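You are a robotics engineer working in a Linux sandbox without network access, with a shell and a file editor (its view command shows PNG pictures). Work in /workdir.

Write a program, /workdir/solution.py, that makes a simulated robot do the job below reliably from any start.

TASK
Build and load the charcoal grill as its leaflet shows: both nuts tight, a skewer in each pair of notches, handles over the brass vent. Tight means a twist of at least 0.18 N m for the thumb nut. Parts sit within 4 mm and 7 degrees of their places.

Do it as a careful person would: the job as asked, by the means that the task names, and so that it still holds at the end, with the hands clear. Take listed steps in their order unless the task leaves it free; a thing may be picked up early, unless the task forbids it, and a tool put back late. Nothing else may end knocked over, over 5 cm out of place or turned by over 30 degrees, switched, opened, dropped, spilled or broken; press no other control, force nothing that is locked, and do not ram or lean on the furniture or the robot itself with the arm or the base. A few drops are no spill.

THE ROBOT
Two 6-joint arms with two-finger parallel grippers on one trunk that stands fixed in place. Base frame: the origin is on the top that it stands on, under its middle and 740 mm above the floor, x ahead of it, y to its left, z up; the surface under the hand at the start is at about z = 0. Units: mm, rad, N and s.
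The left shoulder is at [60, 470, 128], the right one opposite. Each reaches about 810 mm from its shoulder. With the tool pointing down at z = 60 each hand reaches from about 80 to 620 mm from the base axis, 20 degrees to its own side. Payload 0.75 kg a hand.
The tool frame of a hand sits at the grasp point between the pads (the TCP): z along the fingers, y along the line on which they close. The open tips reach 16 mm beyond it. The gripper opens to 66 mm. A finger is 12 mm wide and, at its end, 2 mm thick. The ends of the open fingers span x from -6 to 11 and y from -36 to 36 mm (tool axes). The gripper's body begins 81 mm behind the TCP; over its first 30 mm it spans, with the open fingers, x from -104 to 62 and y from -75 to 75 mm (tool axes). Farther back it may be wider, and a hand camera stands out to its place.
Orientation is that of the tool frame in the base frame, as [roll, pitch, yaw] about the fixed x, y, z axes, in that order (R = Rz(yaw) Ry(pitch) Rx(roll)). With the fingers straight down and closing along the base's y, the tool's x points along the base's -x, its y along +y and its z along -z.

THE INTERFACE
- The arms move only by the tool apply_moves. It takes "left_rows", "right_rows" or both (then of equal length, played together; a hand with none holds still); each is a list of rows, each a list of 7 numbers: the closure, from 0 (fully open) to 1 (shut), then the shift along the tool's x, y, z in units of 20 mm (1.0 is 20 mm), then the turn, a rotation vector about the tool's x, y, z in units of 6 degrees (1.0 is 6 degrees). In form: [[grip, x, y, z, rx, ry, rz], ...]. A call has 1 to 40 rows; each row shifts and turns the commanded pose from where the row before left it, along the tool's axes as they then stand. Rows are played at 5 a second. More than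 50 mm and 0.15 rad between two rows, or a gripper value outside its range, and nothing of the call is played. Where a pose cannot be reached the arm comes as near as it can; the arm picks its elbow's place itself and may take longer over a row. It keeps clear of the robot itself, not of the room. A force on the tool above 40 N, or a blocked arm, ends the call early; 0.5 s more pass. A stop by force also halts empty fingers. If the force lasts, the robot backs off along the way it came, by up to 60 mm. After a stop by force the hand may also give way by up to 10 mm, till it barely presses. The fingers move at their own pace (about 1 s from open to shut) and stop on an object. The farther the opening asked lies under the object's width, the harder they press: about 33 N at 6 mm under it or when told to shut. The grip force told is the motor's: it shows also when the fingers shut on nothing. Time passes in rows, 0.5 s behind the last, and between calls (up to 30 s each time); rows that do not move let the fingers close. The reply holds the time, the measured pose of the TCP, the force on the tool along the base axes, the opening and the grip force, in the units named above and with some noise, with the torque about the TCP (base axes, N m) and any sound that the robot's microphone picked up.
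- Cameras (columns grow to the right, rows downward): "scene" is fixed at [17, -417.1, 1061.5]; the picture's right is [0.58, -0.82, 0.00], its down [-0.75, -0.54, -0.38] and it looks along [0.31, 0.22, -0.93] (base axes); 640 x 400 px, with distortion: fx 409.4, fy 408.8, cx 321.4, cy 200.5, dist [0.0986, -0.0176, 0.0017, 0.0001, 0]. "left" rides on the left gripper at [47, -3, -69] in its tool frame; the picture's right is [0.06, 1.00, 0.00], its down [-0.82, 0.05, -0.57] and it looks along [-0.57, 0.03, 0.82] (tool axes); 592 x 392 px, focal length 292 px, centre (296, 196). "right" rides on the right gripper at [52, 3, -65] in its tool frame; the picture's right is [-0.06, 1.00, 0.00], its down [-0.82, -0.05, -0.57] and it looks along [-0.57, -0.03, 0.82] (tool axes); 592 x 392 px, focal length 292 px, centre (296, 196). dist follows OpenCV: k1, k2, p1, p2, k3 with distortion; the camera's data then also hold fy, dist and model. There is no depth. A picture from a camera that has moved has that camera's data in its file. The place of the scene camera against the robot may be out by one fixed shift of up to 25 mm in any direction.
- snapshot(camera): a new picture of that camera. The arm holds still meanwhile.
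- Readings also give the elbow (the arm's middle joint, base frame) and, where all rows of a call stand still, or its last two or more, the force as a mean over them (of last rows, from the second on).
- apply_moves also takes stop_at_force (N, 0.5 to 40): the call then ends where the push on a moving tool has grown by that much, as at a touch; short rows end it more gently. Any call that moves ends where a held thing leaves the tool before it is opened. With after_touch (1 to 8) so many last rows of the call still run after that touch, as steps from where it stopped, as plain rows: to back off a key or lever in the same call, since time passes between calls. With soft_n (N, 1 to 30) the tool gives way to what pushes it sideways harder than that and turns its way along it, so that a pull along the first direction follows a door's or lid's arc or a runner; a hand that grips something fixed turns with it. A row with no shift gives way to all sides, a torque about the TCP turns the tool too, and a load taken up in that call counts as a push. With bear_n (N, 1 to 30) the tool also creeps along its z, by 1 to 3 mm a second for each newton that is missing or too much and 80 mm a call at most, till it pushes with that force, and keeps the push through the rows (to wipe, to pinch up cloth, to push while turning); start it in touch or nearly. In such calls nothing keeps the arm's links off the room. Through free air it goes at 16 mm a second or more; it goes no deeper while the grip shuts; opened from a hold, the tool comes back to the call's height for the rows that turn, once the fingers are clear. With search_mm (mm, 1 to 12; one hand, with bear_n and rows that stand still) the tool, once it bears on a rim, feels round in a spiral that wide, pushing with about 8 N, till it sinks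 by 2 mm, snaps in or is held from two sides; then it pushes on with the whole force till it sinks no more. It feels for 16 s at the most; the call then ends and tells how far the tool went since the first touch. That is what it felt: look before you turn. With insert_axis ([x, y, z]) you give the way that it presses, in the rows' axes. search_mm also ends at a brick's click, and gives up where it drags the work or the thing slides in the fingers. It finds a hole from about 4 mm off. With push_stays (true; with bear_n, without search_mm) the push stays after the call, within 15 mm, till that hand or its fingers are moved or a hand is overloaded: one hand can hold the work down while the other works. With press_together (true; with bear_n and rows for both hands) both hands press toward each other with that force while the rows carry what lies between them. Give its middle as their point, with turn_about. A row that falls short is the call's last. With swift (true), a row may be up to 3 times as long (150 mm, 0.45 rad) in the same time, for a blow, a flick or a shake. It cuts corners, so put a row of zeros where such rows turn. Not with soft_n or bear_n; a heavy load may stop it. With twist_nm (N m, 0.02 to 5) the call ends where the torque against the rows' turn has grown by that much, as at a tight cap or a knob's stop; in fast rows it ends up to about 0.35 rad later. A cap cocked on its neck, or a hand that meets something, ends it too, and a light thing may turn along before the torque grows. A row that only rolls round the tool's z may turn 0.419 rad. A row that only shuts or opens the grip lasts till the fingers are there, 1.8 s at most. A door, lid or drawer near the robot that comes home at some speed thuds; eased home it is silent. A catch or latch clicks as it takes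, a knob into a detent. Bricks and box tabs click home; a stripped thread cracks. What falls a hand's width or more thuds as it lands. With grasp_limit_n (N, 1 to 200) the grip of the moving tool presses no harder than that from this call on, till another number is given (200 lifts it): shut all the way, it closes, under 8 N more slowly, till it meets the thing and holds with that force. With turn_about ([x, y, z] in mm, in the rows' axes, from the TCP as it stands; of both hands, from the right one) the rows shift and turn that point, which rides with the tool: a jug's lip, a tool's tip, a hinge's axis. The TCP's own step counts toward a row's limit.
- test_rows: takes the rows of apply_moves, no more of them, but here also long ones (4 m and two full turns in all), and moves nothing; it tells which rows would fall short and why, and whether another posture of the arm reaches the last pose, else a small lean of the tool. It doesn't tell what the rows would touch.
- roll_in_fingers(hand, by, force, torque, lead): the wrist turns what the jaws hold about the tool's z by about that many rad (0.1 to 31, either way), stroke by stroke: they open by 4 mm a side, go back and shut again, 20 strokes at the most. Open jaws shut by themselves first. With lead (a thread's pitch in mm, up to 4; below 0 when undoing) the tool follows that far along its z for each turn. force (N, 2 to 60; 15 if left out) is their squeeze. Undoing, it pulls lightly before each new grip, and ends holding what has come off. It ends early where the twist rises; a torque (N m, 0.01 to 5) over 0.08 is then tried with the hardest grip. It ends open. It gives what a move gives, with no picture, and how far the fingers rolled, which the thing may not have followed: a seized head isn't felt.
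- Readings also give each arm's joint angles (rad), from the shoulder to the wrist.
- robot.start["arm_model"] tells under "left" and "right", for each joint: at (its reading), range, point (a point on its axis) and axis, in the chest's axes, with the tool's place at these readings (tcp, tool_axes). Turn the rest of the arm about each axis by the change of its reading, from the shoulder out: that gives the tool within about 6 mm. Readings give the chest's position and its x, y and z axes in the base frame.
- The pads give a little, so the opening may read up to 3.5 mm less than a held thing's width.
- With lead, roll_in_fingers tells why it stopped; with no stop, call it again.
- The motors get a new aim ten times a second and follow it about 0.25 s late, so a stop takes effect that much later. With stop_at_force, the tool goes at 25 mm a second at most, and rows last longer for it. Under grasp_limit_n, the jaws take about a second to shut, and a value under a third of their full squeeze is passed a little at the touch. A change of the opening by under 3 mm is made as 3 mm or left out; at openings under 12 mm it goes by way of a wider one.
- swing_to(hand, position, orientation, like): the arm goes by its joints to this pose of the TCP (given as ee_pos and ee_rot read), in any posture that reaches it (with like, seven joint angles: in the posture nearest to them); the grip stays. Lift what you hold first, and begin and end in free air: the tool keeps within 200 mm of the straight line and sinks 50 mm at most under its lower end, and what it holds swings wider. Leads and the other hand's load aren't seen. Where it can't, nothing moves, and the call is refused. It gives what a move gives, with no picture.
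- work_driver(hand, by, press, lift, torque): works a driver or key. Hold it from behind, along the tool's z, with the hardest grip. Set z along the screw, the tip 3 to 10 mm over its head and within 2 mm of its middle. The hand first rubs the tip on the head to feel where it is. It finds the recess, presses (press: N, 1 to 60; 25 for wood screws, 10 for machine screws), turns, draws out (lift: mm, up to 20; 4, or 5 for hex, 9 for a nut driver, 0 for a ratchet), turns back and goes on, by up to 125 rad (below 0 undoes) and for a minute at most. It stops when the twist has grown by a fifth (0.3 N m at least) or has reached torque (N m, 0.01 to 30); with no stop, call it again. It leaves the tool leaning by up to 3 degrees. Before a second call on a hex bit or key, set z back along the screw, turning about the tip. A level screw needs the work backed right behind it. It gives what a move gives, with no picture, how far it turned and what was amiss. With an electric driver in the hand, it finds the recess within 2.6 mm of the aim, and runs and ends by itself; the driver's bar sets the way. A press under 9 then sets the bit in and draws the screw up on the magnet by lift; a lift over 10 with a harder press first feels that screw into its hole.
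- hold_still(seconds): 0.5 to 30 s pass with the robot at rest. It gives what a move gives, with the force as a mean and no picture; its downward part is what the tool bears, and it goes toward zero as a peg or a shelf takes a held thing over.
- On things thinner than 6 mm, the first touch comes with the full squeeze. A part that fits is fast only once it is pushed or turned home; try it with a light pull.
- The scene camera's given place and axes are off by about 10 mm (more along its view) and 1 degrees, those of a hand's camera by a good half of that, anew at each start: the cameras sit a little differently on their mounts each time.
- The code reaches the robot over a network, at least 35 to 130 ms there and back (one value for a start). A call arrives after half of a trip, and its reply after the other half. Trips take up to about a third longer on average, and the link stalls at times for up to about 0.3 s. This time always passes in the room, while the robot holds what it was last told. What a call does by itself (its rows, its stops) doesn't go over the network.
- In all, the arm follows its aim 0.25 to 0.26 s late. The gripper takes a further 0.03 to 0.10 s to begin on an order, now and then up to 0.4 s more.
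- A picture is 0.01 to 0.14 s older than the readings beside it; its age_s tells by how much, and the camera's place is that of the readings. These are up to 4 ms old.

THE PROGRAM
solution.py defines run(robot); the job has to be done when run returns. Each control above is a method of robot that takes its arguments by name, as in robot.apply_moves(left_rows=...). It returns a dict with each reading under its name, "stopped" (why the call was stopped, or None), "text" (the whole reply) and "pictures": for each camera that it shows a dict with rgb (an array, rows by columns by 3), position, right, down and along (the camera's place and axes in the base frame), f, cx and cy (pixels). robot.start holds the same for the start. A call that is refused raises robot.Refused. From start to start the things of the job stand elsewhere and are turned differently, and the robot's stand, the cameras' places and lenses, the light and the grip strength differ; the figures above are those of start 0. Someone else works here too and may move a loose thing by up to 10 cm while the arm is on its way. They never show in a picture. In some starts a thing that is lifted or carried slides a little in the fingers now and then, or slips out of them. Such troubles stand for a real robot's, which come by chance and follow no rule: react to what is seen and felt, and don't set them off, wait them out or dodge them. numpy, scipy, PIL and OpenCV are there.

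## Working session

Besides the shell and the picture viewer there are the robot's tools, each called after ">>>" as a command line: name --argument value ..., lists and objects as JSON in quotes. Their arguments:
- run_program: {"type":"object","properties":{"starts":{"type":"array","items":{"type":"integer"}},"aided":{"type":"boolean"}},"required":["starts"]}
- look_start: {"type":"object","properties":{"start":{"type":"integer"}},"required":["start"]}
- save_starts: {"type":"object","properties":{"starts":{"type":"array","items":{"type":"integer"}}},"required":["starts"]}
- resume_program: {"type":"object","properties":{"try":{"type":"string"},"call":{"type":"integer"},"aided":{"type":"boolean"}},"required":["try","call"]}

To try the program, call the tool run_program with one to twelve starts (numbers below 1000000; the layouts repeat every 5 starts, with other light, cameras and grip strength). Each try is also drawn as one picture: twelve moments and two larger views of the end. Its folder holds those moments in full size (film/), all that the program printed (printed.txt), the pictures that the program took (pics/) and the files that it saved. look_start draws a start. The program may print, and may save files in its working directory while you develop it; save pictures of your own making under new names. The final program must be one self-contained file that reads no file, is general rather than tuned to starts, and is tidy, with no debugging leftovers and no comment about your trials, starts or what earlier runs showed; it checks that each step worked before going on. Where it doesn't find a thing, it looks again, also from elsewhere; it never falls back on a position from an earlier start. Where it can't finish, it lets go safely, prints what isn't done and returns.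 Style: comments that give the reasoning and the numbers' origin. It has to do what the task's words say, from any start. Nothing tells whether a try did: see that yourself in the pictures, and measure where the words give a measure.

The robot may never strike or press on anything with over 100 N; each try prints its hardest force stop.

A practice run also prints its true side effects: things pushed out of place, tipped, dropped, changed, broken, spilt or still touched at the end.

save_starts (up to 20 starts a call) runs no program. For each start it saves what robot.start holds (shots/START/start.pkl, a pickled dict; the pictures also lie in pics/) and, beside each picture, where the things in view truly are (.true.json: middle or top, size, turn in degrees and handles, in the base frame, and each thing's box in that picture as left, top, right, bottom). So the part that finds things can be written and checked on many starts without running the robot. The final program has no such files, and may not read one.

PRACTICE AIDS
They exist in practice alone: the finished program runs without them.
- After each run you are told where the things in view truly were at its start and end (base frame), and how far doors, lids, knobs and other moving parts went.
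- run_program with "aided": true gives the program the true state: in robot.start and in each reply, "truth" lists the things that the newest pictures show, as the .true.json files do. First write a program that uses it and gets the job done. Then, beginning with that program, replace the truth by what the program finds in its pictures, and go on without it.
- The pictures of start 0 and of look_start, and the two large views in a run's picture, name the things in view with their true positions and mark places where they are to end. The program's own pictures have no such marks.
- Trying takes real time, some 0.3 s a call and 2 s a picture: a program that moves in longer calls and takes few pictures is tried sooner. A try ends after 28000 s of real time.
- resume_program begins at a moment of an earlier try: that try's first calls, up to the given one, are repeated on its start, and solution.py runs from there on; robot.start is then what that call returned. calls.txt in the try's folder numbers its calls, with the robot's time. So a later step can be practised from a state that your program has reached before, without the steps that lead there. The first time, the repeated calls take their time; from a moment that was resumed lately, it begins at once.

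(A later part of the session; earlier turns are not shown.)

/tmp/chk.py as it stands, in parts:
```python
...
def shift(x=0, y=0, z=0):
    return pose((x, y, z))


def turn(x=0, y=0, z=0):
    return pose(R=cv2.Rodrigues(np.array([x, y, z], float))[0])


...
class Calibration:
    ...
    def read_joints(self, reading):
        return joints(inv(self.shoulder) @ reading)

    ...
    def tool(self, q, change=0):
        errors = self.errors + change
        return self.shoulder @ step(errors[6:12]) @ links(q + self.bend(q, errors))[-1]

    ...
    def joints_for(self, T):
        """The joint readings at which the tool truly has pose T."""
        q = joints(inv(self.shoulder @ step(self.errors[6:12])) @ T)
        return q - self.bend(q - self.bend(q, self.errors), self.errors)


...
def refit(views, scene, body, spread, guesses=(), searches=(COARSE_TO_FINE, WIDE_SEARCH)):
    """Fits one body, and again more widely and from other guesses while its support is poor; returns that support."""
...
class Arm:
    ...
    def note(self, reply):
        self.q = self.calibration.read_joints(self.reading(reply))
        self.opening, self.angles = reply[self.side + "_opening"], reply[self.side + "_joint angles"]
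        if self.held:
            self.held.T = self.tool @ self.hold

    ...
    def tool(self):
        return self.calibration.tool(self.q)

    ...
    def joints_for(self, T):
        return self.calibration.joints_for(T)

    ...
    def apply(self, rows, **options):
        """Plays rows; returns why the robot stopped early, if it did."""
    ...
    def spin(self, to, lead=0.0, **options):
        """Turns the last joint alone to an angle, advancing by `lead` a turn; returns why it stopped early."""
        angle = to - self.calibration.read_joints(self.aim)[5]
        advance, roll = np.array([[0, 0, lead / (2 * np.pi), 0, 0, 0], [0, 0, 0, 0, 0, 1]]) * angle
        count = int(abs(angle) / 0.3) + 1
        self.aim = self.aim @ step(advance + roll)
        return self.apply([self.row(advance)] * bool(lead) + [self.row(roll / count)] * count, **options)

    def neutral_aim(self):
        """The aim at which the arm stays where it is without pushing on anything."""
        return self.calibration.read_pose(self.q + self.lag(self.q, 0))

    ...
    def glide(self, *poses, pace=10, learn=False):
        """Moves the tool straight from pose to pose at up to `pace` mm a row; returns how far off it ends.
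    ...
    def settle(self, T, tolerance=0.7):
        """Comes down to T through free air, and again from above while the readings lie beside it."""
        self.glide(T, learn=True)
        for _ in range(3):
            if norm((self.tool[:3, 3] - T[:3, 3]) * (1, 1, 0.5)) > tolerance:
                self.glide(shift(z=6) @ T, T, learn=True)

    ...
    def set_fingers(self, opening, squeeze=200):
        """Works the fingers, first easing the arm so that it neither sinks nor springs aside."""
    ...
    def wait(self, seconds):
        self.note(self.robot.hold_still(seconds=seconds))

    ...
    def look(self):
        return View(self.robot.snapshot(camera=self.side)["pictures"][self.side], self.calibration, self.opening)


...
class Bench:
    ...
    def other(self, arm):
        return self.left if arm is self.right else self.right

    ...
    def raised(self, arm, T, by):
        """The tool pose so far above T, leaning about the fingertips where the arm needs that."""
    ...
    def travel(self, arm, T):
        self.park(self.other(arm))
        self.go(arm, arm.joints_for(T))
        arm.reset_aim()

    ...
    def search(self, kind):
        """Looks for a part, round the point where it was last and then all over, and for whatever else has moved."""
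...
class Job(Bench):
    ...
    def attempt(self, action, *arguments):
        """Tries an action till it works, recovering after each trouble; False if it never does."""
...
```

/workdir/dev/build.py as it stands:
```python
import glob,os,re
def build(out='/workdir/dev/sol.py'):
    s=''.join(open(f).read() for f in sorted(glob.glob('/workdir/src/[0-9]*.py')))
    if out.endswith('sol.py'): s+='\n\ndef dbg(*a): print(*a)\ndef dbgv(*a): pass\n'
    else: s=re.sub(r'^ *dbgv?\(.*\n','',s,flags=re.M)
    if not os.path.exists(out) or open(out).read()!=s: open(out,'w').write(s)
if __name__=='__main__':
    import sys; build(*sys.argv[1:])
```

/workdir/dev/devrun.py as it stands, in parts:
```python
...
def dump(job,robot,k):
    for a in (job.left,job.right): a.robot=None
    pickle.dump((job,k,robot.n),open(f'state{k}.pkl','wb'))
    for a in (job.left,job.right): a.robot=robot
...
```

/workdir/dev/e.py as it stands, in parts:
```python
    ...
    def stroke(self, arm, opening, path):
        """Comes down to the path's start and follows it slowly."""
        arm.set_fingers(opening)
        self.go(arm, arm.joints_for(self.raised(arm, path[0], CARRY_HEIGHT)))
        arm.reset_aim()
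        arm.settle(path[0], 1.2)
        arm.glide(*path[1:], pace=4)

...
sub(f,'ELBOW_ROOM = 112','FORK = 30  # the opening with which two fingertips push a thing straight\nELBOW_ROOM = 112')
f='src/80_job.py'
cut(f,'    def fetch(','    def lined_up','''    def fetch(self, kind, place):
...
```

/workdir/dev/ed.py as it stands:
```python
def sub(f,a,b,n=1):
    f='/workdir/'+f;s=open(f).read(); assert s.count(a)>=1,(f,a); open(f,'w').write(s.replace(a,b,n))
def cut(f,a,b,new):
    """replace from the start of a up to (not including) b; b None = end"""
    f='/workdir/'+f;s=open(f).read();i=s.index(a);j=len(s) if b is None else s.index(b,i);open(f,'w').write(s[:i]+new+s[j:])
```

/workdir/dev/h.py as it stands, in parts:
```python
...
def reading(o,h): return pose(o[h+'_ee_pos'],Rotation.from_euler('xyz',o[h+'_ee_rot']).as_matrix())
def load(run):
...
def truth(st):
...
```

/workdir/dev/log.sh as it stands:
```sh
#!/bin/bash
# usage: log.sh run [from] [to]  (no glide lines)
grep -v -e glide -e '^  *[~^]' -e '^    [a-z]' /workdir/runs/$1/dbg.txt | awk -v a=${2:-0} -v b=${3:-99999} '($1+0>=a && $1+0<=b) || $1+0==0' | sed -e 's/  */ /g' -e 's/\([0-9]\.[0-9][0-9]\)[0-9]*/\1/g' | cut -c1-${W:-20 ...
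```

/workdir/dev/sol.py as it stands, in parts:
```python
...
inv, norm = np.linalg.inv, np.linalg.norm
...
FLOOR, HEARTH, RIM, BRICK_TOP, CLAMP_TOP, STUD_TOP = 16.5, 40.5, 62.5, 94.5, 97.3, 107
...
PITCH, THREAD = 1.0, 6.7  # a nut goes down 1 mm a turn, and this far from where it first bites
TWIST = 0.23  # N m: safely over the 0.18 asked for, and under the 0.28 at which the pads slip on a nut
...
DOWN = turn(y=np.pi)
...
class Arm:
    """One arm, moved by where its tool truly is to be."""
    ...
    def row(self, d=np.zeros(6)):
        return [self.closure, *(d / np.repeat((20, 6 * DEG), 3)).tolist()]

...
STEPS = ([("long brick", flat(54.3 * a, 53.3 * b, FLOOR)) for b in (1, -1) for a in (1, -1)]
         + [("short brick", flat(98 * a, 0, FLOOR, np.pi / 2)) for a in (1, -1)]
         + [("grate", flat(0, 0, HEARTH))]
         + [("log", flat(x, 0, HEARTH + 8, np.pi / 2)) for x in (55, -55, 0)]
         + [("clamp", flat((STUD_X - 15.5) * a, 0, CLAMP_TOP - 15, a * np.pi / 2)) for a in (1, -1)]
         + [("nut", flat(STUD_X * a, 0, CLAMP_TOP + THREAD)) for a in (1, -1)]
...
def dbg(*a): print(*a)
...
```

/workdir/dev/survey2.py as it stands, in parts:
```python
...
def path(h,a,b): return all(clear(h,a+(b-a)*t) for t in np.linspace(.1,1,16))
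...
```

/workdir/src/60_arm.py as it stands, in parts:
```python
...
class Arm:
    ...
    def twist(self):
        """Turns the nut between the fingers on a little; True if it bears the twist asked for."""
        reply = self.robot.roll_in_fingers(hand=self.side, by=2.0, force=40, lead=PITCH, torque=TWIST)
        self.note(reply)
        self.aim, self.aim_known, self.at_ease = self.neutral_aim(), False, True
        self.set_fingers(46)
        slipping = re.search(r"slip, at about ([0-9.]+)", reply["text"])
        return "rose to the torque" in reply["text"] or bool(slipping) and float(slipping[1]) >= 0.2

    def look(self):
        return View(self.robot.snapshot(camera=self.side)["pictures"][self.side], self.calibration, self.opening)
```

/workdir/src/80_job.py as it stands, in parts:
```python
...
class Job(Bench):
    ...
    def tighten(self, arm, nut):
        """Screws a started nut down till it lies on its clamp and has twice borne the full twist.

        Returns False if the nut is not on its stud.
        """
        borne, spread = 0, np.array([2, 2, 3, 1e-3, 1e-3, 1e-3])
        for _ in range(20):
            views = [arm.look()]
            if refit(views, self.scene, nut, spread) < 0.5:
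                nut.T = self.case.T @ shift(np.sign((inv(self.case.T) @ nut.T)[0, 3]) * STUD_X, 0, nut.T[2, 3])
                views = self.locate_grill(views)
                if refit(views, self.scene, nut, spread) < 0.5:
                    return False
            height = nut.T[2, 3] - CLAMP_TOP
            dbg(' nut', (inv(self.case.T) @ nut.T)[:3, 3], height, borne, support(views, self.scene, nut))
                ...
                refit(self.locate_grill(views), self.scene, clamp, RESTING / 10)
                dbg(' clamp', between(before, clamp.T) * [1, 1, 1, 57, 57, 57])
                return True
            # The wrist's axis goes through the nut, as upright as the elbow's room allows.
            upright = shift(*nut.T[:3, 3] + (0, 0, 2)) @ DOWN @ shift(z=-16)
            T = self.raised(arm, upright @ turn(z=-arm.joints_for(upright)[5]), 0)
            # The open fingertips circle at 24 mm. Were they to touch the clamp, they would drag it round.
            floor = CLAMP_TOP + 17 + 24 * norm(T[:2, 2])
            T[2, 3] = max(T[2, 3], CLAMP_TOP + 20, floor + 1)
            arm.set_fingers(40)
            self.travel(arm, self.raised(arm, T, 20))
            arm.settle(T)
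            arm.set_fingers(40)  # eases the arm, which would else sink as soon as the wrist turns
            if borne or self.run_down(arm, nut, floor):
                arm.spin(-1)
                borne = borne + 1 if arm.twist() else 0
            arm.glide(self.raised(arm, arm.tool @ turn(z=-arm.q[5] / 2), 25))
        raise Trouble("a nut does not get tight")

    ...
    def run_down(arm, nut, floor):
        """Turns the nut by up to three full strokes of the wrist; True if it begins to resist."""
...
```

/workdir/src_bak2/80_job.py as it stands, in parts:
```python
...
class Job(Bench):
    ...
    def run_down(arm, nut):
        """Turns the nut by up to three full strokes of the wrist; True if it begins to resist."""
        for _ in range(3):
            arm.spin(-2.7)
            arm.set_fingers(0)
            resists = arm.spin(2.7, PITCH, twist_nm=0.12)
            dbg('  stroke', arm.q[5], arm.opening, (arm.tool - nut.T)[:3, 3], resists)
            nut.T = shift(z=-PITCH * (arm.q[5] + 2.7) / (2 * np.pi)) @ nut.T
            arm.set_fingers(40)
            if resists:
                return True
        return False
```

```bash
cd /workdir && cat > dev/patch.py <<'E'
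from h import *
def tz(robot,arm): return float(np.array(robot.last['right_wrist_torque'])@arm.reading(robot.last)[:3,2])
def probe(job,robot,nut):
    """upright grip, slow undoing: the breakaway twist"""
    arm=job.right;keep=arm.elbow_room;arm.elbow_room+=20
    refit([arm.look()],job.scene,nut,np.array([2,2,3,1e-3,1e-3,1e-3]))
    upright = shift(*nut.T[:2, 3],CLAMP_TOP+3) @ DOWN @ shift(z=-16)
    T = job.raised(arm,upright @ turn(z=-arm.joints_for(upright)[5]),0)
    arm.set_fingers(40);job.travel(arm,job.raised(arm,T,10));arm.settle(T);arm.set_fingers(40)
    arm.spin(1.6);arm.spin(1.5);base=tz(robot,arm);arm.set_fingers(0);L=[];q0=arm.q[5]
    for k in range(1,15):
        arm.spin(1.5-0.02*k-0.002*k*k);L.append((round(arm.q[5]-q0,2),round(tz(robot,arm)-base,2)))
    sol.dbg('PROBE lean',round(np.degrees(norm(T[:2,2]))),'h',round(nut.T[2,3]-CLAMP_TOP,1),'base',round(base,2),'open',arm.opening,' '.join(f'{a}:{b}' for a,b in L))
    arm.spin(-2.5,PITCH);nut.T=shift(z=.6)@nut.T
    arm.set_fingers(40);arm.spin(0);arm.elbow_room=keep+20;arm.glide(job.raised(arm,arm.tool,12));arm.elbow_room=keep
    arm.glide(job.raised(arm,arm.tool,15))
def twist0(self):
    q0,z0=self.q[5],self.tool[2,3]-CLAMP_TOP;p0=self.tool[:3,3]
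    reply = self.robot.roll_in_fingers(hand=self.side, by=2.0, force=40, lead=PITCH, torque=TWIST)
    self.note(reply)
    sol.dbg('  TW q',round(q0,2),round(self.q[5],2),'z',round(z0,1),self.tool[:3,3]-p0,self.opening)
    self.aim, self.aim_known, self.at_ease = self.neutral_aim(), False, True
    self.set_fingers(46)
    slipping = re.search(r"slip, at about ([0-9.]+)", reply["text"])
    return "rose to the torque" in reply["text"] or bool(slipping) and float(slipping[1]) >= 0.2
def fresh(job,robot):
    assert job.attempt(job.begin);robot.job=job
    Arm.twist=twist0
    for k in (0,2,10,12): assert job.attempt(job.install,*STEPS[k])
    nut=job.built[-1]
    import devrun;devrun.dump(job,robot,13)
    for rep in range(4):
        probe(job,robot,nut)
        sol.dbg('== TIGHTEN',rep)
        job.attempt(job.tighten,job.right,nut)
    probe(job,robot,nut)
E
```

```text
(no output)
```

>>> run_program --starts '[124,119]' --aided true

```text
start 124: the program ran to its end; ended at 712 s after 309 calls; force stops 0; side effects: none; picture: runs/086_start124/film.png
truly, at the start (base frame, mm): grill case middle [271.0, -159.0, 53.0], turned -98.0 degrees; long firebrick middle [287.0, 47.0, 39.0], turned -21.0 degrees; long firebrick middle [170.0, 137.0, 39.0], turned -10.0 degrees; long firebrick middle [423.0, 56.0, 39.0], turned 1.0 degrees; long firebrick middle [419.0, 111.0, 39.0], turned -6.0 degrees; short firebrick middle [306.0, 122.0, 39.0], turned -12.0 degrees; short firebrick middle [483.0, 150.0, 39.0], turned -2.0 degrees; fire grate middle [509.0, -459.0, 9.0], turned -58.0 degrees; charcoal log middle [491.0, -27.0, 13.0], turned 10.0 degrees; charcoal log middle [492.0, -137.0, 13.0], turned -2.0 degrees; charcoal log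 middle [486.0, -267.0, 13.0], turned -9.0 degrees; brick clamp middle [306.0, 261.0, 14.0], turned -108.0 degrees; brick clamp middle [522.0, 247.0, 14.0], turned -108.0 degrees; skewer rest middle [399.0, -93.0, 10.0], turned -89.0 degrees; skewer rest middle [440.0, -94.0, 10.0], turned -91.0 degrees; tuna skewer middle [299.0, -405.0, 15.0], turned -92.0 degrees
truly, at the end (base frame, mm): grill case middle [271.0, -159.0, 53.0], turned -98.0 degrees; long firebrick middle [317.0, -220.0, 55.0], turned -98.0 degrees; long firebrick middle [211.0, -205.0, 55.0], turned -98.0 degrees; long firebrick middle [423.0, 56.0, 39.0], turned 1.0 degrees; long firebrick middle [419.0, 111.0, 39.0], turned -6.0 degrees; short firebrick middle [306.0, 122.0, 39.0], turned -12.0 degrees; short firebrick middle [483.0, 150.0, 39.0], turned -2.0 degrees; fire grate middle [509.0, -459.0, 9.0], turned -58.0 degrees; charcoal log middle [491.0, -27.0, 13.0], turned 10.0 degrees; charcoal log middle [492.0, -137.0, 13.0], turned -2.0 degrees; charcoal log middle [486.0, -267.0, 13.0], turned -9.0 degrees; brick clamp middle [256.0, -267.0, 96.0], turned -98.0 degrees; brick clamp middle [522.0, 247.0, 14.0], turned -108.0 degrees; skewer rest middle [399.0, -93.0, 10.0], turned -89.0 degrees; skewer rest middle [440.0, -94.0, 10.0], turned -91.0 degrees; tuna skewer middle [299.0, -405.0, 15.0], turned -92.0 degrees

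start 119: the program ran to its end; ended at 745 s after 332 calls; force stops 0; side effects: grill clamp0 is still touched; picture: runs/086_start119/film.png
truly, at the start (base frame, mm): grill case middle [271.0, -159.0, 53.0], turned -98.0 degrees; long firebrick middle [287.0, 47.0, 39.0], turned -21.0 degrees; long firebrick middle [170.0, 137.0, 39.0], turned -10.0 degrees; long firebrick middle [423.0, 56.0, 39.0], turned 1.0 degrees; long firebrick middle [419.0, 111.0, 39.0], turned -6.0 degrees; short firebrick middle [306.0, 122.0, 39.0], turned -12.0 degrees; short firebrick middle [483.0, 150.0, 39.0], turned -2.0 degrees; fire grate middle [509.0, -459.0, 9.0], turned -58.0 degrees; charcoal log middle [491.0, -27.0, 13.0], turned 10.0 degrees; charcoal log middle [492.0, -137.0, 13.0], turned -2.0 degrees; charcoal log middle [486.0, -267.0, 13.0], turned -9.0 degrees; brick clamp middle [306.0, 261.0, 14.0], turned -108.0 degrees; brick clamp middle [522.0, 247.0, 14.0], turned -108.0 degrees; skewer rest middle [399.0, -93.0, 10.0], turned -89.0 degrees; skewer rest middle [440.0, -94.0, 10.0], turned -91.0 degrees; tuna skewer middle [299.0, -405.0, 15.0], turned -92.0 degrees
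truly, at the end (base frame, mm): grill case middle [271.0, -159.0, 53.0], turned -98.0 degrees; long firebrick middle [315.0, -220.0, 55.0], turned -98.0 degrees; long firebrick middle [211.0, -205.0, 55.0], turned -98.0 degrees; long firebrick middle [423.0, 56.0, 39.0], turned 1.0 degrees; long firebrick middle [419.0, 111.0, 39.0], turned -6.0 degrees; short firebrick middle [306.0, 122.0, 39.0], turned -12.0 degrees; short firebrick middle [483.0, 150.0, 39.0], turned -2.0 degrees; fire grate middle [509.0, -459.0, 9.0], turned -58.0 degrees; charcoal log middle [491.0, -27.0, 13.0], turned 10.0 degrees; charcoal log middle [492.0, -137.0, 13.0], turned -2.0 degrees; charcoal log middle [486.0, -267.0, 13.0], turned -9.0 degrees; brick clamp middle [255.0, -268.0, 95.0], turned -98.0 degrees; brick clamp middle [522.0, 247.0, 14.0], turned -108.0 degrees; skewer rest middle [399.0, -93.0, 10.0], turned -89.0 degrees; skewer rest middle [440.0, -94.0, 10.0], turned -91.0 degrees; tuna skewer middle [299.0, -405.0, 15.0], turned -92.0 degrees
Trouble: a clamp was not where it had been.
```

```bash
cd /workdir && for r in 086_start124 086_start119; do W=330 bash dev/log.sh $r 190 | grep -E " nut |stroke|!!|TROUBLE|PROBE|TW|TIGHT|Error|Trouble|File" | grep -v -e check -e hold| tail -22; done
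```

```text
248 stroke 2.68 24.5 [ 2.2 1. 16.4] False 20.69
251 nut [125.7 0.3 100.6] 3.27 0 (0.79, 85)
260 stroke 2.69 24.8 [ 1.6 2.1 19.4] False 22.69
264 stroke 2.69 24.8 [ 1.7 2.2 20.1] False 22.47
268 stroke 2.69 24.7 [ 1.7 2.2 19.9] False 21.49
271 nut [125.4 0.4 97.7] 0.44 0 (0.83, 85)
281 !! apply_moves ['stopped in row 13 (right hand): the torque grew by the amount asked; the commanded pose is now the measured one']
281 stroke 0.25 25.3 [ 2.7 1.9 22. ] True 22.42
284 !! roll_in_fingers ['fingers rolled: 0.48', 'strokes: 2', 'stopped: the twist at the wrist rose to the torque asked for']
284 TW q -1.01 -0.53 z 23.4 [-0.8 0.1 1.3] 59.8
287 nut [125.6 0.3 97.7] 0.39 1 (0.80, 83)
295 !! roll_in_fingers ['fingers rolled: 0.48', 'strokes: 2', 'stopped: the twist at the wrist rose to the torque asked for']
295 TW q -1.0 -0.5 z 22.0 [-0.4 -0.8 0.2] 41.0
298 nut [125.5 0.1 98.1] 0.78 2 (0.68, 84)
307 !! apply_moves ['the right upper arm leant on something, up to 36 N', 'hardest press of base, trunk or arm so far: 36 N']
308 !! swing_to ['the right upper arm leant on something, up to 39 N', 'hardest press of base, trunk or arm so far: 39 N']
309 !! apply_moves ['the right upper arm leant on something, up to 14 N']
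 File "/workdir/dev/devrun.py", line 60, in run
 File "/workdir/dev/patch.py", line 33, in fresh
 File "/workdir/dev/patch.py", line 9, in probe
 File "/workdir/dev/sol.py", line 1051, in settle
sol.Trouble: the right arm can't reach there
265 stroke 2.69 24.7 [ 1.5 1.9 17.9] False 23.45
269 stroke 2.69 24.5 [ 1.7 1.9 18.2] False 22.84
272 nut [125.2 0.5 101.2] 3.90 0 (0.95, 85)
280 stroke 2.68 24.5 [ 1.4 1.4 19.1] False 22.96
284 stroke 2.68 24.5 [ 1.8 1.9 19.3] False 22.37
288 stroke 2.69 24.5 [ 1.9 2.3 19.9] False 22.05
291 nut [125.4 0.2 98.7] 1.36 0 (0.96, 85)
300 !! apply_moves ['stopped in row 14 (right hand): the torque grew by the amount asked; the commanded pose is now the measured one']
300 stroke 0.35 24.7 [ 2.4 1.7 21. ] True 22.38
303 !! roll_in_fingers ['fingers rolled: 0.41', 'strokes: 2', 'stopped: the twist at the wrist rose to the torque asked for']
303 TW q -1.0 -0.54 z 24.4 [1.2 3.8 2.3] 66.0
306 nut [125.4 0.4 98.5] 1.17 1 (0.82, 75)
317 !! roll_in_fingers ['fingers rolled: 0.0', 'strokes: 2', 'stopped: the twist at the wrist rose to the torque asked for']
317 TW q -1.0 -0.9 z 22.0 [-0.5 -0.3 0.1] 39.4
320 nut [125.5 0.4 98.5] 1.16 2 (0.81, 77)
331 !! apply_moves ['the right upper arm leant on something, up to 22 N']
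332 !! apply_moves ['the right upper arm leant on something, up to 24 N']
 File "/workdir/dev/devrun.py", line 60, in run
 File "/workdir/dev/patch.py", line 33, in fresh
 File "/workdir/dev/patch.py", line 9, in probe
 File "/workdir/dev/sol.py", line 1051, in settle
sol.Trouble: the right arm can't reach there
```

```bash
cd /workdir && python - <<'E'
import sys; sys.path.insert(0,'dev')
from ed import *
sub('src/80_job.py','''        borne, spread = 0, np.array([2, 2, 3, 1e-3, 1e-3, 1e-3])
''','''        resists, borne, spread = False, 0, np.array([2, 2, 3, 1e-3, 1e-3, 1e-3])
''')
sub('src/80_job.py','''            T[2, 3] = max(T[2, 3], CLAMP_TOP + 20, floor + 1)
''','''            T[2, 3] = max(T[2, 3], CLAMP_TOP + 20, 0 if resists else floor + 1)
''')
sub('src/80_job.py','''            if borne or self.run_down(arm, nut, floor):
                arm.spin(-1)
                borne = borne + 1 if arm.twist() else 0
''','''            if resists:
                resists = arm.twist()
                borne = borne + 1 if resists else 0
            else:
                resists = self.run_down(arm, nut, floor)
''')
sub('src/60_arm.py','''        """Turns the nut between the fingers on a little; True if it bears the twist asked for."""
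        reply = self.robot.roll_in_fingers(hand=self.side, by=2.0, force=40, lead=PITCH, torque=TWIST)
        self.note(reply)
''','''        """Turns the nut between the fingers on a little; True if it bears the twist asked for.

        The last joint keeps near its middle, where the fingers of a leaning hand are level with each other.
        """
        self.spin(-0.4)
        dbg('  TW', round(self.q[5], 2), (p0 := self.tool[:3, 3])[2] - CLAMP_TOP, self.opening)
        reply = self.robot.roll_in_fingers(hand=self.side, by=1.0, force=40, lead=PITCH, torque=TWIST)
        self.note(reply)
        dbg('  TW', round(self.q[5], 2), self.tool[:3, 3] - p0, self.opening)
''')
E
cat > dev/patch.py <<'E'
from h import *
def tz(robot,arm): return float(np.array(robot.last['right_wrist_torque'])@arm.reading(robot.last)[:3,2])
def probe(job,robot,nut):
    """slow undoing: the breakaway twist"""
    arm=job.right
    job.travel(arm,job.raised(arm,shift(*nut.T[:2, 3],CLAMP_TOP+4) @ DOWN @ shift(z=-16),25))
    refit([arm.look()],job.scene,nut,np.array([2,2,3,1e-3,1e-3,1e-3]))
    upright = shift(*nut.T[:2, 3],CLAMP_TOP+4) @ DOWN @ shift(z=-16)
    T = job.raised(arm,upright @ turn(z=-arm.joints_for(upright)[5]),0)
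    arm.set_fingers(40);job.travel(arm,job.raised(arm,T,20));arm.settle(T);arm.set_fingers(40)
    arm.spin(.45);arm.spin(.35);base=tz(robot,arm);arm.set_fingers(0);L=[];q0=arm.q[5]
    for k in range(1,15):
        arm.spin(.35-0.015*k-0.003*k*k);L.append((round(100*(q0-arm.q[5])),round(100*(tz(robot,arm)-base))))
    sol.dbg('PROBE lean',round(np.degrees(norm(T[:2,2]))),'h',round(nut.T[2,3]-CLAMP_TOP,1),'base',round(base,2),'open',arm.opening,' '.join(f'{a}:{b}' for a,b in L))
    arm.set_fingers(40);arm.glide(job.raised(arm,T,3));arm.set_fingers(40);arm.spin(1.5);arm.set_fingers(0)
    arm.spin(job.random.uniform(-2.5,0),PITCH);nut.T=shift(z=.5)@nut.T
    arm.set_fingers(40);arm.spin(0)
    arm.glide(job.raised(arm,arm.tool,25))
def fresh(job,robot):
    assert job.attempt(job.begin);robot.job=job
    for k in (0,2,10,12): assert job.attempt(job.install,*STEPS[k])
    nut=job.built[-1]
    import devrun;devrun.dump(job,robot,13)
    for rep in range(4):
        job.attempt(probe,job,robot,nut)
        sol.dbg('== TIGHTEN',rep)
        job.attempt(job.tighten,job.right,nut)
    job.attempt(probe,job,robot,nut)
E
```

```text
(no output)
```

>>> run_program --starts '[124,119,116]' --aided true

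```text
start 124: the program ran to its end; ended at 1310 s after 660 calls; force stops 0; side effects: none; picture: runs/087_start124/film.png
truly, at the start (base frame, mm): grill case middle [271.0, -159.0, 53.0], turned -98.0 degrees; long firebrick middle [287.0, 47.0, 39.0], turned -21.0 degrees; long firebrick middle [170.0, 137.0, 39.0], turned -10.0 degrees; long firebrick middle [423.0, 56.0, 39.0], turned 1.0 degrees; long firebrick middle [419.0, 111.0, 39.0], turned -6.0 degrees; short firebrick middle [306.0, 122.0, 39.0], turned -12.0 degrees; short firebrick middle [483.0, 150.0, 39.0], turned -2.0 degrees; fire grate middle [509.0, -459.0, 9.0], turned -58.0 degrees; charcoal log middle [491.0, -27.0, 13.0], turned 10.0 degrees; charcoal log middle [492.0, -137.0, 13.0], turned -2.0 degrees; charcoal log middle [486.0, -267.0, 13.0], turned -9.0 degrees; brick clamp middle [306.0, 261.0, 14.0], turned -108.0 degrees; brick clamp middle [522.0, 247.0, 14.0], turned -108.0 degrees; skewer rest middle [399.0, -93.0, 10.0], turned -89.0 degrees; skewer rest middle [440.0, -94.0, 10.0], turned -91.0 degrees; tuna skewer middle [299.0, -405.0, 15.0], turned -92.0 degrees
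truly, at the end (base frame, mm): grill case middle [269.0, -159.0, 53.0], turned -99.0 degrees; long firebrick middle [313.0, -220.0, 55.0], turned -99.0 degrees; long firebrick middle [209.0, -204.0, 55.0], turned -99.0 degrees; long firebrick middle [423.0, 56.0, 39.0], turned 1.0 degrees; long firebrick middle [419.0, 111.0, 39.0], turned -6.0 degrees; short firebrick middle [306.0, 122.0, 39.0], turned -12.0 degrees; short firebrick middle [483.0, 150.0, 39.0], turned -2.0 degrees; fire grate middle [509.0, -459.0, 9.0], turned -58.0 degrees; charcoal log middle [491.0, -27.0, 13.0], turned 10.0 degrees; charcoal log middle [492.0, -137.0, 13.0], turned -2.0 degrees; charcoal log middle [486.0, -267.0, 13.0], turned -9.0 degrees; brick clamp middle [253.0, -266.0, 96.0], turned -95.0 degrees; brick clamp middle [522.0, 247.0, 14.0], turned -108.0 degrees; skewer rest middle [399.0, -93.0, 10.0], turned -89.0 degrees; skewer rest middle [440.0, -94.0, 10.0], turned -91.0 degrees; tuna skewer middle [299.0, -405.0, 15.0], turned -92.0 degrees

start 119: the program ran to its end; ended at 1293 s after 665 calls; force stops 0; side effects: none; picture: runs/087_start119/film.png
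truly, at the start (base frame, mm): grill case middle [271.0, -159.0, 53.0], turned -98.0 degrees; long firebrick middle [287.0, 47.0, 39.0], turned -21.0 degrees; long firebrick middle [170.0, 137.0, 39.0], turned -10.0 degrees; long firebrick middle [423.0, 56.0, 39.0], turned 1.0 degrees; long firebrick middle [419.0, 111.0, 39.0], turned -6.0 degrees; short firebrick middle [306.0, 122.0, 39.0], turned -12.0 degrees; short firebrick middle [483.0, 150.0, 39.0], turned -2.0 degrees; fire grate middle [509.0, -459.0, 9.0], turned -58.0 degrees; charcoal log middle [491.0, -27.0, 13.0], turned 10.0 degrees; charcoal log middle [492.0, -137.0, 13.0], turned -2.0 degrees; charcoal log middle [486.0, -267.0, 13.0], turned -9.0 degrees; brick clamp middle [306.0, 261.0, 14.0], turned -108.0 degrees; brick clamp middle [522.0, 247.0, 14.0], turned -108.0 degrees; skewer rest middle [399.0, -93.0, 10.0], turned -89.0 degrees; skewer rest middle [440.0, -94.0, 10.0], turned -91.0 degrees; tuna skewer middle [299.0, -405.0, 15.0], turned -92.0 degrees
truly, at the end (base frame, mm): grill case middle [271.0, -159.0, 53.0], turned -98.0 degrees; long firebrick middle [316.0, -220.0, 55.0], turned -98.0 degrees; long firebrick middle [210.0, -205.0, 55.0], turned -98.0 degrees; long firebrick middle [423.0, 56.0, 39.0], turned 1.0 degrees; long firebrick middle [419.0, 111.0, 39.0], turned -6.0 degrees; short firebrick middle [306.0, 122.0, 39.0], turned -12.0 degrees; short firebrick middle [483.0, 150.0, 39.0], turned -2.0 degrees; fire grate middle [509.0, -459.0, 9.0], turned -58.0 degrees; charcoal log middle [491.0, -27.0, 13.0], turned 10.0 degrees; charcoal log middle [492.0, -137.0, 13.0], turned -2.0 degrees; charcoal log middle [486.0, -267.0, 13.0], turned -9.0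 degrees; brick clamp middle [255.0, -268.0, 96.0], turned -98.0 degrees; brick clamp middle [522.0, 247.0, 14.0], turned -108.0 degrees; skewer rest middle [399.0, -93.0, 10.0], turned -89.0 degrees; skewer rest middle [440.0, -94.0, 10.0], turned -91.0 degrees; tuna skewer middle [299.0, -405.0, 15.0], turned -92.0 degrees

start 116: the program ran to its end; ended at 1188 s after 626 calls; force stops 0; side effects: none; picture: runs/087_start116/film.png
truly, at the start (base frame, mm): grill case middle [286.0, -145.0, 53.0], turned -78.0 degrees; long firebrick middle [182.0, 18.0, 39.0], turned 6.0 degrees; long firebrick middle [187.0, 81.0, 39.0], turned -29.0 degrees; long firebrick middle [460.0, 85.0, 39.0], turned -5.0 degrees; long firebrick middle [365.0, 133.0, 39.0], turned 1.0 degrees; short firebrick middle [159.0, 186.0, 39.0], turned 18.0 degrees; short firebrick middle [437.0, 221.0, 39.0], turned -21.0 degrees; fire grate middle [527.0, -399.0, 9.0], turned -82.0 degrees; charcoal log middle [496.0, 6.0, 13.0], turned 5.0 degrees; charcoal log middle [504.0, -94.0, 13.0], turned 5.0 degrees; charcoal log middle [515.0, -245.0, 13.0], turned 20.0 degrees; brick clamp middle [172.0, 288.0, 14.0], turned -65.0 degrees; brick clamp middle [382.0, 326.0, 14.0], turned -87.0 degrees; skewer rest middle [401.0, -82.0, 10.0], turned -79.0 degrees; skewer rest middle [458.0, -57.0, 10.0], turned -88.0 degrees; tuna skewer middle [350.0, -379.0, 15.0], turned -85.0 degrees
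truly, at the end (base frame, mm): grill case middle [285.0, -146.0, 53.0], turned -79.0 degrees; long firebrick middle [348.0, -188.0, 55.0], turned 102.0 degrees; long firebrick middle [245.0, -209.0, 55.0], turned -78.0 degrees; long firebrick middle [460.0, 85.0, 39.0], turned -5.0 degrees; long firebrick middle [365.0, 133.0, 39.0], turned 1.0 degrees; short firebrick middle [159.0, 186.0, 39.0], turned 18.0 degrees; short firebrick middle [437.0, 221.0, 39.0], turned -21.0 degrees; fire grate middle [527.0, -399.0, 9.0], turned -82.0 degrees; charcoal log middle [496.0, 6.0, 13.0], turned 5.0 degrees; charcoal log middle [504.0, -94.0, 13.0], turned 5.0 degrees; charcoal log middle [515.0, -245.0, 13.0], turned 20.0 degrees; brick clamp middle [308.0, -253.0, 96.0], turned -78.0 degrees; brick clamp middle [382.0, 326.0, 14.0], turned -87.0 degrees; skewer rest middle [401.0, -82.0, 10.0], turned -79.0 degrees; skewer rest middle [458.0, -57.0, 10.0], turned -88.0 degrees; tuna skewer middle [350.0, -379.0, 15.0], turned -85.0 degrees
```

```bash
cd /workdir && cat > dev/tw.sh <<'E'
for r in "$@"; do echo == $r; W=330 bash /workdir/dev/log.sh $r 190 | grep -E "roll_in|leant|TROUBLE|PROBE|TW|Error|Trouble|File|stroke.*True" | sed -e "s/!! roll_in_fingers//" -e "s/'fingers rolled: //" -e "s/'strokes: //" -e "s/stopped: the twist at the wrist rose to the torque asked for/ROSE/" -e "s/stopped: it turns too hard, or the strokes slip, at about/SLIP/" -e "s/'//g" | awk '/TW/&&!/\[/{printf "%s ",$0; getline a; getline b; sub(/^[0-9]+ /,"",a); sub(/^[0-9]+ TW/,"",b); print a,b; next}{print}'; done
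E
bash dev/tw.sh 087_start124 087_start119 087_start116
```

```text
== 087_start124
262 stroke 1.09 25.3 [ 1.9 1.3 17.9] True 20.41
272 TW -0.39 20.85 40.1  [0.99, 1]  0.6 [ 0.7 -0.2 -0.1] 39.4
290 stroke 2.34 24.0 [ 1.9 7.6 19.4] True 21.25
300 TW -0.4 19.96 40.0  [0.19, 2, ROSE]  -0.21 [0. 1. 0.1] 38.9
311 TW -0.39 20.76 40.0  [0.17, 2, ROSE]  -0.21 [-0.3 -0.2 0.1] 38.9
346 PROBE lean 10 h 1.2 base 0.03 open 24.8 1:2 2:10 5:17 8:20 13:17 17:19 25:11 29:9 37:5 44:8 52:5 60:7 69:8 78:9
364 stroke 2.34 24.5 [ 1.8 6.6 21.1] True 22.38
374 TW -0.4 20.46 40.3  [0.73, 2, ROSE]  0.39 [-0.6 -0.9 0.1] 38.8
387 TW -0.4 19.56 39.8  [0.73, 2, ROSE]  0.42 [ 0.2 -0. -0. ] 38.9
425 PROBE lean 10 h 0.7 base -0.01 open 24.8 0:11 2:23 4:27 8:27 12:31 18:22 24:20 31:11 37:13 45:9 52:9 60:10 69:12 79:9
446 stroke 1.10 25.2 [-1.6 2.8 21.9] True 23.00
456 TW -0.39 20.75 40.0  [0.19, 2, ROSE]  -0.23 [0. 0.4 0. ] 38.8
467 TW -0.4 20.77 39.8  [0.17, 2, ROSE]  -0.22 [ 0.2 0.7 -0.1] 39.8
502 PROBE lean 10 h 0.8 base 0.0 open 24.8 0:13 2:15 4:23 8:28 13:21 18:17 24:16 30:13 37:11 44:8 52:7 60:7 69:8 79:14
520 stroke -0.31 24.7 [ 1.5 1.2 20.8] True 21.96
530 TW -0.39 20.47 39.6  [0.17, 2, ROSE]  -0.22 [-0.1 0.8 -0. ] 38.9
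541 TW -0.39 20.28 40.0  [0.17, 2, ROSE]  -0.2 [ 0.4 0.4 -0.1] 38.9
576 PROBE lean 10 h 0.9 base 0.02 open 24.8 1:9 2:15 5:22 8:19 13:19 19:9 25:8 30:9 37:5 45:6 52:6 61:6 69:10 79:11
595 stroke -0.23 24.8 [ 1.8 2.1 20.5] True 21.58
605 TW -0.39 20.37 39.8  [0.17, 2, ROSE]  -0.22 [-0.4 0.4 -0.3] 38.9
616 TW -0.4 20.60 40.0  [0.17, 2, ROSE]  -0.2 [ 0.2 -0.3 0. ] 38.9
651 PROBE lean 10 h 1.2 base 0.01 open 24.7 0:7 2:18 4:26 7:22 13:18 18:13 24:16 29:13 36:5 44:4 51:7 60:9 68:13 78:10
== 087_start119
284 stroke 0.29 25.0 [ 2.7 1.9 20.2] True 21.54
294 TW -0.4 19.89 39.8  [0.38, 2, ROSE]  0.07 [-0.7 -0.6 0.4] 39.4
307 TW -0.4 20.71 40.3  [0.0, 2, ROSE]  -0.32 [-0.1 -0.5 -0.1] 39.1
345 PROBE lean 10 h 1.2 base -0.01 open 24.7 0:14 2:21 5:20 9:17 13:16 19:13 23:20 28:35 35:30 43:23 51:15 60:16 69:12 79:11
364 stroke 1.94 25.0 [ 1.8 1.9 20.5] True 22.26
374 TW -0.39 20.20 39.8  [0.0, 2, ROSE]  -0.34 [-0.6 0. 0. ] 39.1
385 TW -0.39 20.49 40.1  [0.0, 2, ROSE]  -0.33 [-0.6 -0.1 0.2] 39.1
421 PROBE lean 10 h 1.0 base 0.04 open 24.7 0:11 2:13 5:11 9:13 14:7 17:15 23:22 28:24 34:33 42:24 51:18 59:12 69:14 78:15
439 stroke 0.53 24.5 [ 1.8 1.6 20.3] True 21.82
449 TW -0.39 19.70 40.3  [0.38, 2, ROSE]  0.05 [-0.5 -0.4 0.1] 39.4
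460 TW -0.39 19.61 40.3  [0.07, 2, ROSE]  -0.27 [-0. -0.1 -0.1] 38.9
496 PROBE lean 10 h 1.3 base -0.02 open 24.7 0:16 2:23 5:23 9:22 13:14 18:18 23:23 29:22 35:30 43:24 51:18 60:16 69:12 79:17
516 stroke -0.53 24.5 [ 1.5 0.9 20.1] True 21.35
527 TW -0.4 20.59 40.3  [0.0, 2, ROSE]  -0.34 [-0.3 -0.2 0.1] 39.1
541 TW -0.39 19.98 40.1  [0.0, 2, ROSE]  -0.36 [-0.1 -0.2 -0.2] 39.1
576 PROBE lean 10 h 0.9 base 0.02 open 24.7 0:4 2:12 5:13 9:13 13:17 18:13 22:26 27:29 33:37 41:30 49:27 58:17 68:11 78:11
596 stroke -0.54 24.5 [ 1.5 1.8 20.8] True 22.09
609 TW -0.39 19.52 40.3  [0.0, 2, ROSE]  -0.34 [-0.5 0.5 0.3] 39.1
620 TW -0.4 19.70 40.1  [0.0, 2, ROSE]  -0.36 [-0.5 0.3 0.1] 38.9
656 PROBE lean 10 h 1.2 base 0.0 open 24.7 0:12 2:15 6:16 9:14 13:14 17:15 22:36 28:32 33:42 41:40 48:40 58:33 68:24 78:11
== 087_start116
259 stroke 1.92 24.4 [ 0.2 0.9 18.4] True 19.98
269 TW -0.39 19.98 40.3  [0.0, 2, ROSE]  -0.38 [-1.4 -1.7 0.1] 38.6
282 TW -0.39 20.58 39.7  [0.0, 2, ROSE]  -0.37 [-0.3 0.3 -0. ] 38.9
318 PROBE lean 0 h 1.3 base 0.05 open 24.4 0:6 2:15 5:14 9:18 13:14 18:13 23:21 28:21 34:30 41:25 50:13 60:4 69:4 79:-1
336 stroke 1.31 24.4 [ 0.1 -0. 17.7] True 19.28
346 TW -0.4 20.58 40.3  [0.0, 2, ROSE]  -0.38 [-0.1 0.1 0.1] 38.9
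357 TW -0.39 19.78 39.7  [0.0, 2, ROSE]  -0.39 [-0.6 -0.9 -0.1] 38.6
392 PROBE lean 0 h 1.5 base 0.02 open 24.6 0:11 2:11 5:19 8:19 12:21 17:15 21:28 27:27 34:35 41:38 49:27 60:1 70:-2 79:7
410 stroke 0.59 24.4 [ 0.5 0.2 17.8] True 19.57
420 TW -0.39 20.47 40.3  [0.27, 2, ROSE]  -0.05 [-0.4 0.4 -0. ] 39.4
433 TW -0.39 20.48 40.3  [0.08, 2, ROSE]  -0.27 [-0.2 0.2 -0.1] 38.9
468 PROBE lean 0 h 1.3 base 0.05 open 24.9 1:13 3:6 5:9 10:8 14:1 19:1 26:-7 31:-1 38:-4 45:-2 52:2 61:-3 70:-1 80:-1
486 stroke 1.90 24.6 [ 0.5 -0.3 17.4] True 19.37
496 TW -0.39 19.67 40.3  [0.0, 2, ROSE]  -0.37 [-1.1 -1.6 -0.3] 38.0
507 TW -0.4 20.27 40.0  [0.0, 2, ROSE]  -0.37 [-0.4 -1.5 0.2] 38.6
542 PROBE lean 0 h 1.1 base 0.01 open 24.6 0:12 2:16 5:17 8:20 13:16 16:20 23:21 27:30 33:34 40:38 49:31 59:16 68:12 79:4
560 stroke 0.80 24.9 [ 0.6 -0.1 17.9] True 19.78
570 TW -0.39 20.27 39.4  [0.0, 2, ROSE]  -0.37 [ 0.2 0.6 -0. ] 38.9
581 TW -0.39 19.88 40.0  [0.0, 2, ROSE]  -0.34 [ 0.1 -0.5 -0.2] 38.9
617 PROBE lean 0 h 1.4 base 0.03 open 24.4 0:9 3:13 5:18 8:16 13:14 17:17 22:22 28:30 34:34 41:32 50:19 60:8 69:6 80:0
```

```bash
cd /workdir && cat > /tmp/t.py <<'E'
import pickle,sys
f=open(f'/workdir/runs/{sys.argv[1]}/truth.pkl','rb')
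a,b=int(sys.argv[2]),int(sys.argv[3]);last=None
while True:
    try: n,T=pickle.load(f)
    except EOFError: break
    if a<=n<=b:
        s=[(t['name'][:5],[int(c) for c in t['centre']],t['yaw'],t.get('tilt'),t['foot_top_z']) for t in T or [] if 'nut' in t['name'] or 'case' in t['name'] or 'clamp' in t['name'] and t['centre'][2]>50]
        if s!=last: print(n,s)
        last=s
print([t['name'] for t in T], T[0])
E
python /tmp/t.py 087_start116 200 966; grep -n -i -E "nut|twist" dev/exp*.py | head -30
```

```text
202 [('grill', [286, -145, 53], -78.0, 0, [0.0, 107.0]), ('brick', [309, -253, 96], -78.0, 0, [82.0, 109.0])]
207 [('grill', [286, -145, 53], -78.0, 0, [0.0, 107.0]), ('brick', [309, -253, 96], -79.0, 0, [82.0, 109.0])]
262 [('grill', [286, -145, 53], -78.0, 0, [0.0, 107.0]), ('brick', [309, -253, 95], -79.0, 0, [82.0, 109.0])]
328 [('grill', [286, -145, 53], -78.0, 0, [0.0, 107.0]), ('brick', [308, -253, 96], -79.0, 0, [82.0, 109.0])]
339 [('grill', [285, -146, 53], -78.0, 0, [0.0, 107.0]), ('brick', [308, -253, 95], -79.0, 0, [82.0, 109.0])]
402 [('grill', [286, -146, 53], -78.0, 0, [0.0, 107.0]), ('brick', [308, -253, 96], -78.0, 0, [82.0, 109.0])]
478 [('grill', [285, -146, 53], -78.0, 0, [0.0, 107.0]), ('brick', [308, -253, 96], -78.0, 0, [82.0, 109.0])]
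563 [('grill', [285, -146, 53], -79.0, 0, [0.0, 107.0]), ('brick', [308, -253, 96], -78.0, 0, [82.0, 109.0])]
['grill case', 'long firebrick', 'long firebrick', 'long firebrick', 'long firebrick', 'short firebrick', 'short firebrick', 'fire grate', 'charcoal log', 'charcoal log', 'charcoal log', 'brick clamp', 'brick clamp', 'skewer rest', 'skewer rest', 'tuna skewer'] {'name': 'grill case', 'centre': [285.0, -146.0, 53.0], 'size': [272.0, 131.0, 106.0], 'yaw': -79.0, 'tilt': 0, 'foot_top_z': [0.0, 107.0]}
```

```bash
cd /workdir && grep -il crack runs/*/dbg.txt runs/*/printed.txt | head; grep -h -o "slip, at about [0-9.]*" runs/*/dbg.txt | sort | uniq -c; python - <<'E'
import sys; sys.path.insert(0,'dev')
from h import *
for s in (116,119,124): print(s,pickle.load(open(f'runs/087_start{s}/state13.pkl','rb'))[1:])
E
cat > dev/patch.py <<'E'
from h import *
def tz(robot,arm): return float(np.array(robot.last['right_wrist_torque'])@arm.reading(robot.last)[:3,2])
def approach(job,nut):
    arm=job.right
    job.travel(arm,job.raised(arm,shift(*nut.T[:2, 3],CLAMP_TOP+4) @ DOWN @ shift(z=-16),25))
    refit([arm.look()],job.scene,nut,np.array([2,2,3,1e-3,1e-3,1e-3]))
    upright = shift(*nut.T[:2, 3],CLAMP_TOP+4) @ DOWN @ shift(z=-16)
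    T = job.raised(arm,upright @ turn(z=-arm.joints_for(upright)[5]),0)
    arm.set_fingers(40);job.travel(arm,job.raised(arm,T,20));arm.settle(T);arm.set_fingers(40)
def sweep(robot,arm,tag,to,n):
    L=[];a=arm.calibration.read_joints(arm.aim)[5]
    for k in np.linspace(a,to,n+1)[1:]:
        arm.spin(k);t=tz(robot,arm);arm.wait(.5);t2=tz(robot,arm);L.append(f'{round(100*arm.q[5])}:{round(-50*(t+t2))}'+(f'/{round(10*arm.opening)-240}' if arm.closure==1 else ''))
    sol.dbg('PROBE',tag,' '.join(L))
def main(job,robot):
    arm=job.right;nut=job.built[-1]
    approach(job,nut)
    L=[]
    for k in range(8): arm.wait(1);L.append(tz(robot,arm))
    sol.dbg('PROBE still',np.round(100*np.array(L)))
    L=[]
    for k in range(8): arm.apply([arm.row()]*8);L.append(tz(robot,arm))
    sol.dbg('PROBE rows',np.round(100*np.array(L)))
    arm.spin(.7);sweep(robot,arm,'free back',.5,4);arm.set_fingers(0);sweep(robot,arm,'undo',-.5,20)
    arm.set_fingers(40);arm.spin(-1.4);sweep(robot,arm,'free on',-1.1,6);arm.set_fingers(0);sweep(robot,arm,'on',1.1,44)
    sweep(robot,arm,'undo',-.3,28)
E
echo "087_start116 13" > dev/resume.txt
```

```text
      1 slip, at about 0.11
      1 slip, at about 0.28
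116 (13, 292)
119 (13, 317)
124 (13, 321)
```

>>> resume_program --try "087_start116" --call 292 --aided true

```text
start 116: the program ran to its end; ended at 878 s after 234 calls; force stops 0; side effects: grill nut0 is still touched; picture: runs/088_start116/film.png
truly, at the start (base frame, mm): grill case middle [286.0, -145.0, 53.0], turned -78.0 degrees; long firebrick middle [182.0, 18.0, 39.0], turned 6.0 degrees; long firebrick middle [187.0, 81.0, 39.0], turned -29.0 degrees; long firebrick middle [460.0, 85.0, 39.0], turned -5.0 degrees; long firebrick middle [365.0, 133.0, 39.0], turned 1.0 degrees; short firebrick middle [159.0, 186.0, 39.0], turned 18.0 degrees; short firebrick middle [437.0, 221.0, 39.0], turned -21.0 degrees; fire grate middle [527.0, -399.0, 9.0], turned -82.0 degrees; charcoal log middle [496.0, 6.0, 13.0], turned 5.0 degrees; charcoal log middle [504.0, -94.0, 13.0], turned 5.0 degrees; charcoal log middle [515.0, -245.0, 13.0], turned 20.0 degrees; brick clamp middle [172.0, 288.0, 14.0], turned -65.0 degrees; brick clamp middle [382.0, 326.0, 14.0], turned -87.0 degrees; skewer rest middle [401.0, -82.0, 10.0], turned -79.0 degrees; skewer rest middle [458.0, -57.0, 10.0], turned -88.0 degrees; tuna skewer middle [350.0, -379.0, 15.0], turned -85.0 degrees
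truly, at the end (base frame, mm): grill case middle [290.0, -146.0, 53.0], turned -75.0 degrees; long firebrick middle [355.0, -184.0, 55.0], turned 104.0 degrees; long firebrick middle [253.0, -211.0, 55.0], turned -75.0 degrees; long firebrick middle [460.0, 85.0, 39.0], turned -5.0 degrees; long firebrick middle [365.0, 133.0, 39.0], turned 1.0 degrees; short firebrick middle [159.0, 186.0, 39.0], turned 18.0 degrees; short firebrick middle [437.0, 221.0, 39.0], turned -21.0 degrees; fire grate middle [527.0, -399.0, 9.0], turned -82.0 degrees; charcoal log middle [496.0, 6.0, 13.0], turned 5.0 degrees; charcoal log middle [504.0, -94.0, 13.0], turned 5.0 degrees; charcoal log middle [515.0, -245.0, 13.0], turned 20.0 degrees; brick clamp middle [319.0, -252.0, 96.0], turned -76.0 degrees; brick clamp middle [382.0, 326.0, 14.0], turned -87.0 degrees; skewer rest middle [401.0, -82.0, 10.0], turned -79.0 degrees; skewer rest middle [458.0, -57.0, 10.0], turned -88.0 degrees; tuna skewer middle [350.0, -379.0, 15.0], turned -85.0 degrees
```

```bash
cd /workdir && r=$(ls -t runs | head -1); echo $r; grep -E 'PROBE|!!|Err|Trou' runs/$r/dbg.txt
```

```text
088_start116
309 PROBE still [-4. -3. -2. -4. -2. -2. -2.  3.]
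317 PROBE rows [-1. -1.  3. -2. -3. -1.  1. -3.]
326 PROBE free back 65:2 61:-2 55:1 50:1
367 PROBE undo 49:-31/9 44:-34/9 39:-30/9 33:-25/9 28:-21/9 23:-21/6 18:-20/6 13:-20/4 7:-23/4 4:-30/4 -1:-31/4 -6:-28/4 -12:-23/4 -17:-17/4 -23:-13/4 -28:-8/4 -34:-7/4 -39:-7/4 -43:-6/4 -49:-2/4
381 PROBE free on -135:1 -130:3 -125:1 -120:2 -115:2 -110:2
470 PROBE on -105:5/4 -101:1/4 -96:7/4 -91:7/4 -86:13/4 -82:13/4 -77:17/4 -72:21/4 -67:24/4 -63:24/4 -58:31/4 -54:35/4 -50:38/4 -44:39/4 -39:40/6 -34:43/6 -29:42/9 -24:36/9 -17:20/6 -14:34/4 -9:41/4 -4:46/4 4:11/1 8:18/1 12:28/1 15:38/1 22:26/4 26:25/4 31:36/4 35:35/6 40:40/6 49:21/4 53:22/1 58:25/-2 62:30/-2 66:35/-2 72:24/-5 79:22/-11 82:30/-11 90:-3/-20 93:15/-22 98:20/-22 99:48/-22 103:59/-22
499 !! apply_moves ['stopped in row 1 (right hand): the held thing left the tool; the commanded pose is now the measured one']
526 PROBE undo 103:16/-22 102:-16/-22 98:-26/-25 97:-60/-22 91:-62/-22 83:-39/-28 78:-31/-34 71:-5/-46 69:-37/-46 62:-18/-60 57:-20/-69 52:-29/-75 45:1/-156 40:-5/-240 39:3/-240 30:0/-240 25:1/-240 20:1/-240 15:-2/-240 10:-1/-240 5:-3/-240 0:-1/-240 -4:0/-240 -9:-2/-240 -14:-3/-240 -19:-2/-240 -24:-2/-240 -29:-3/-240
```

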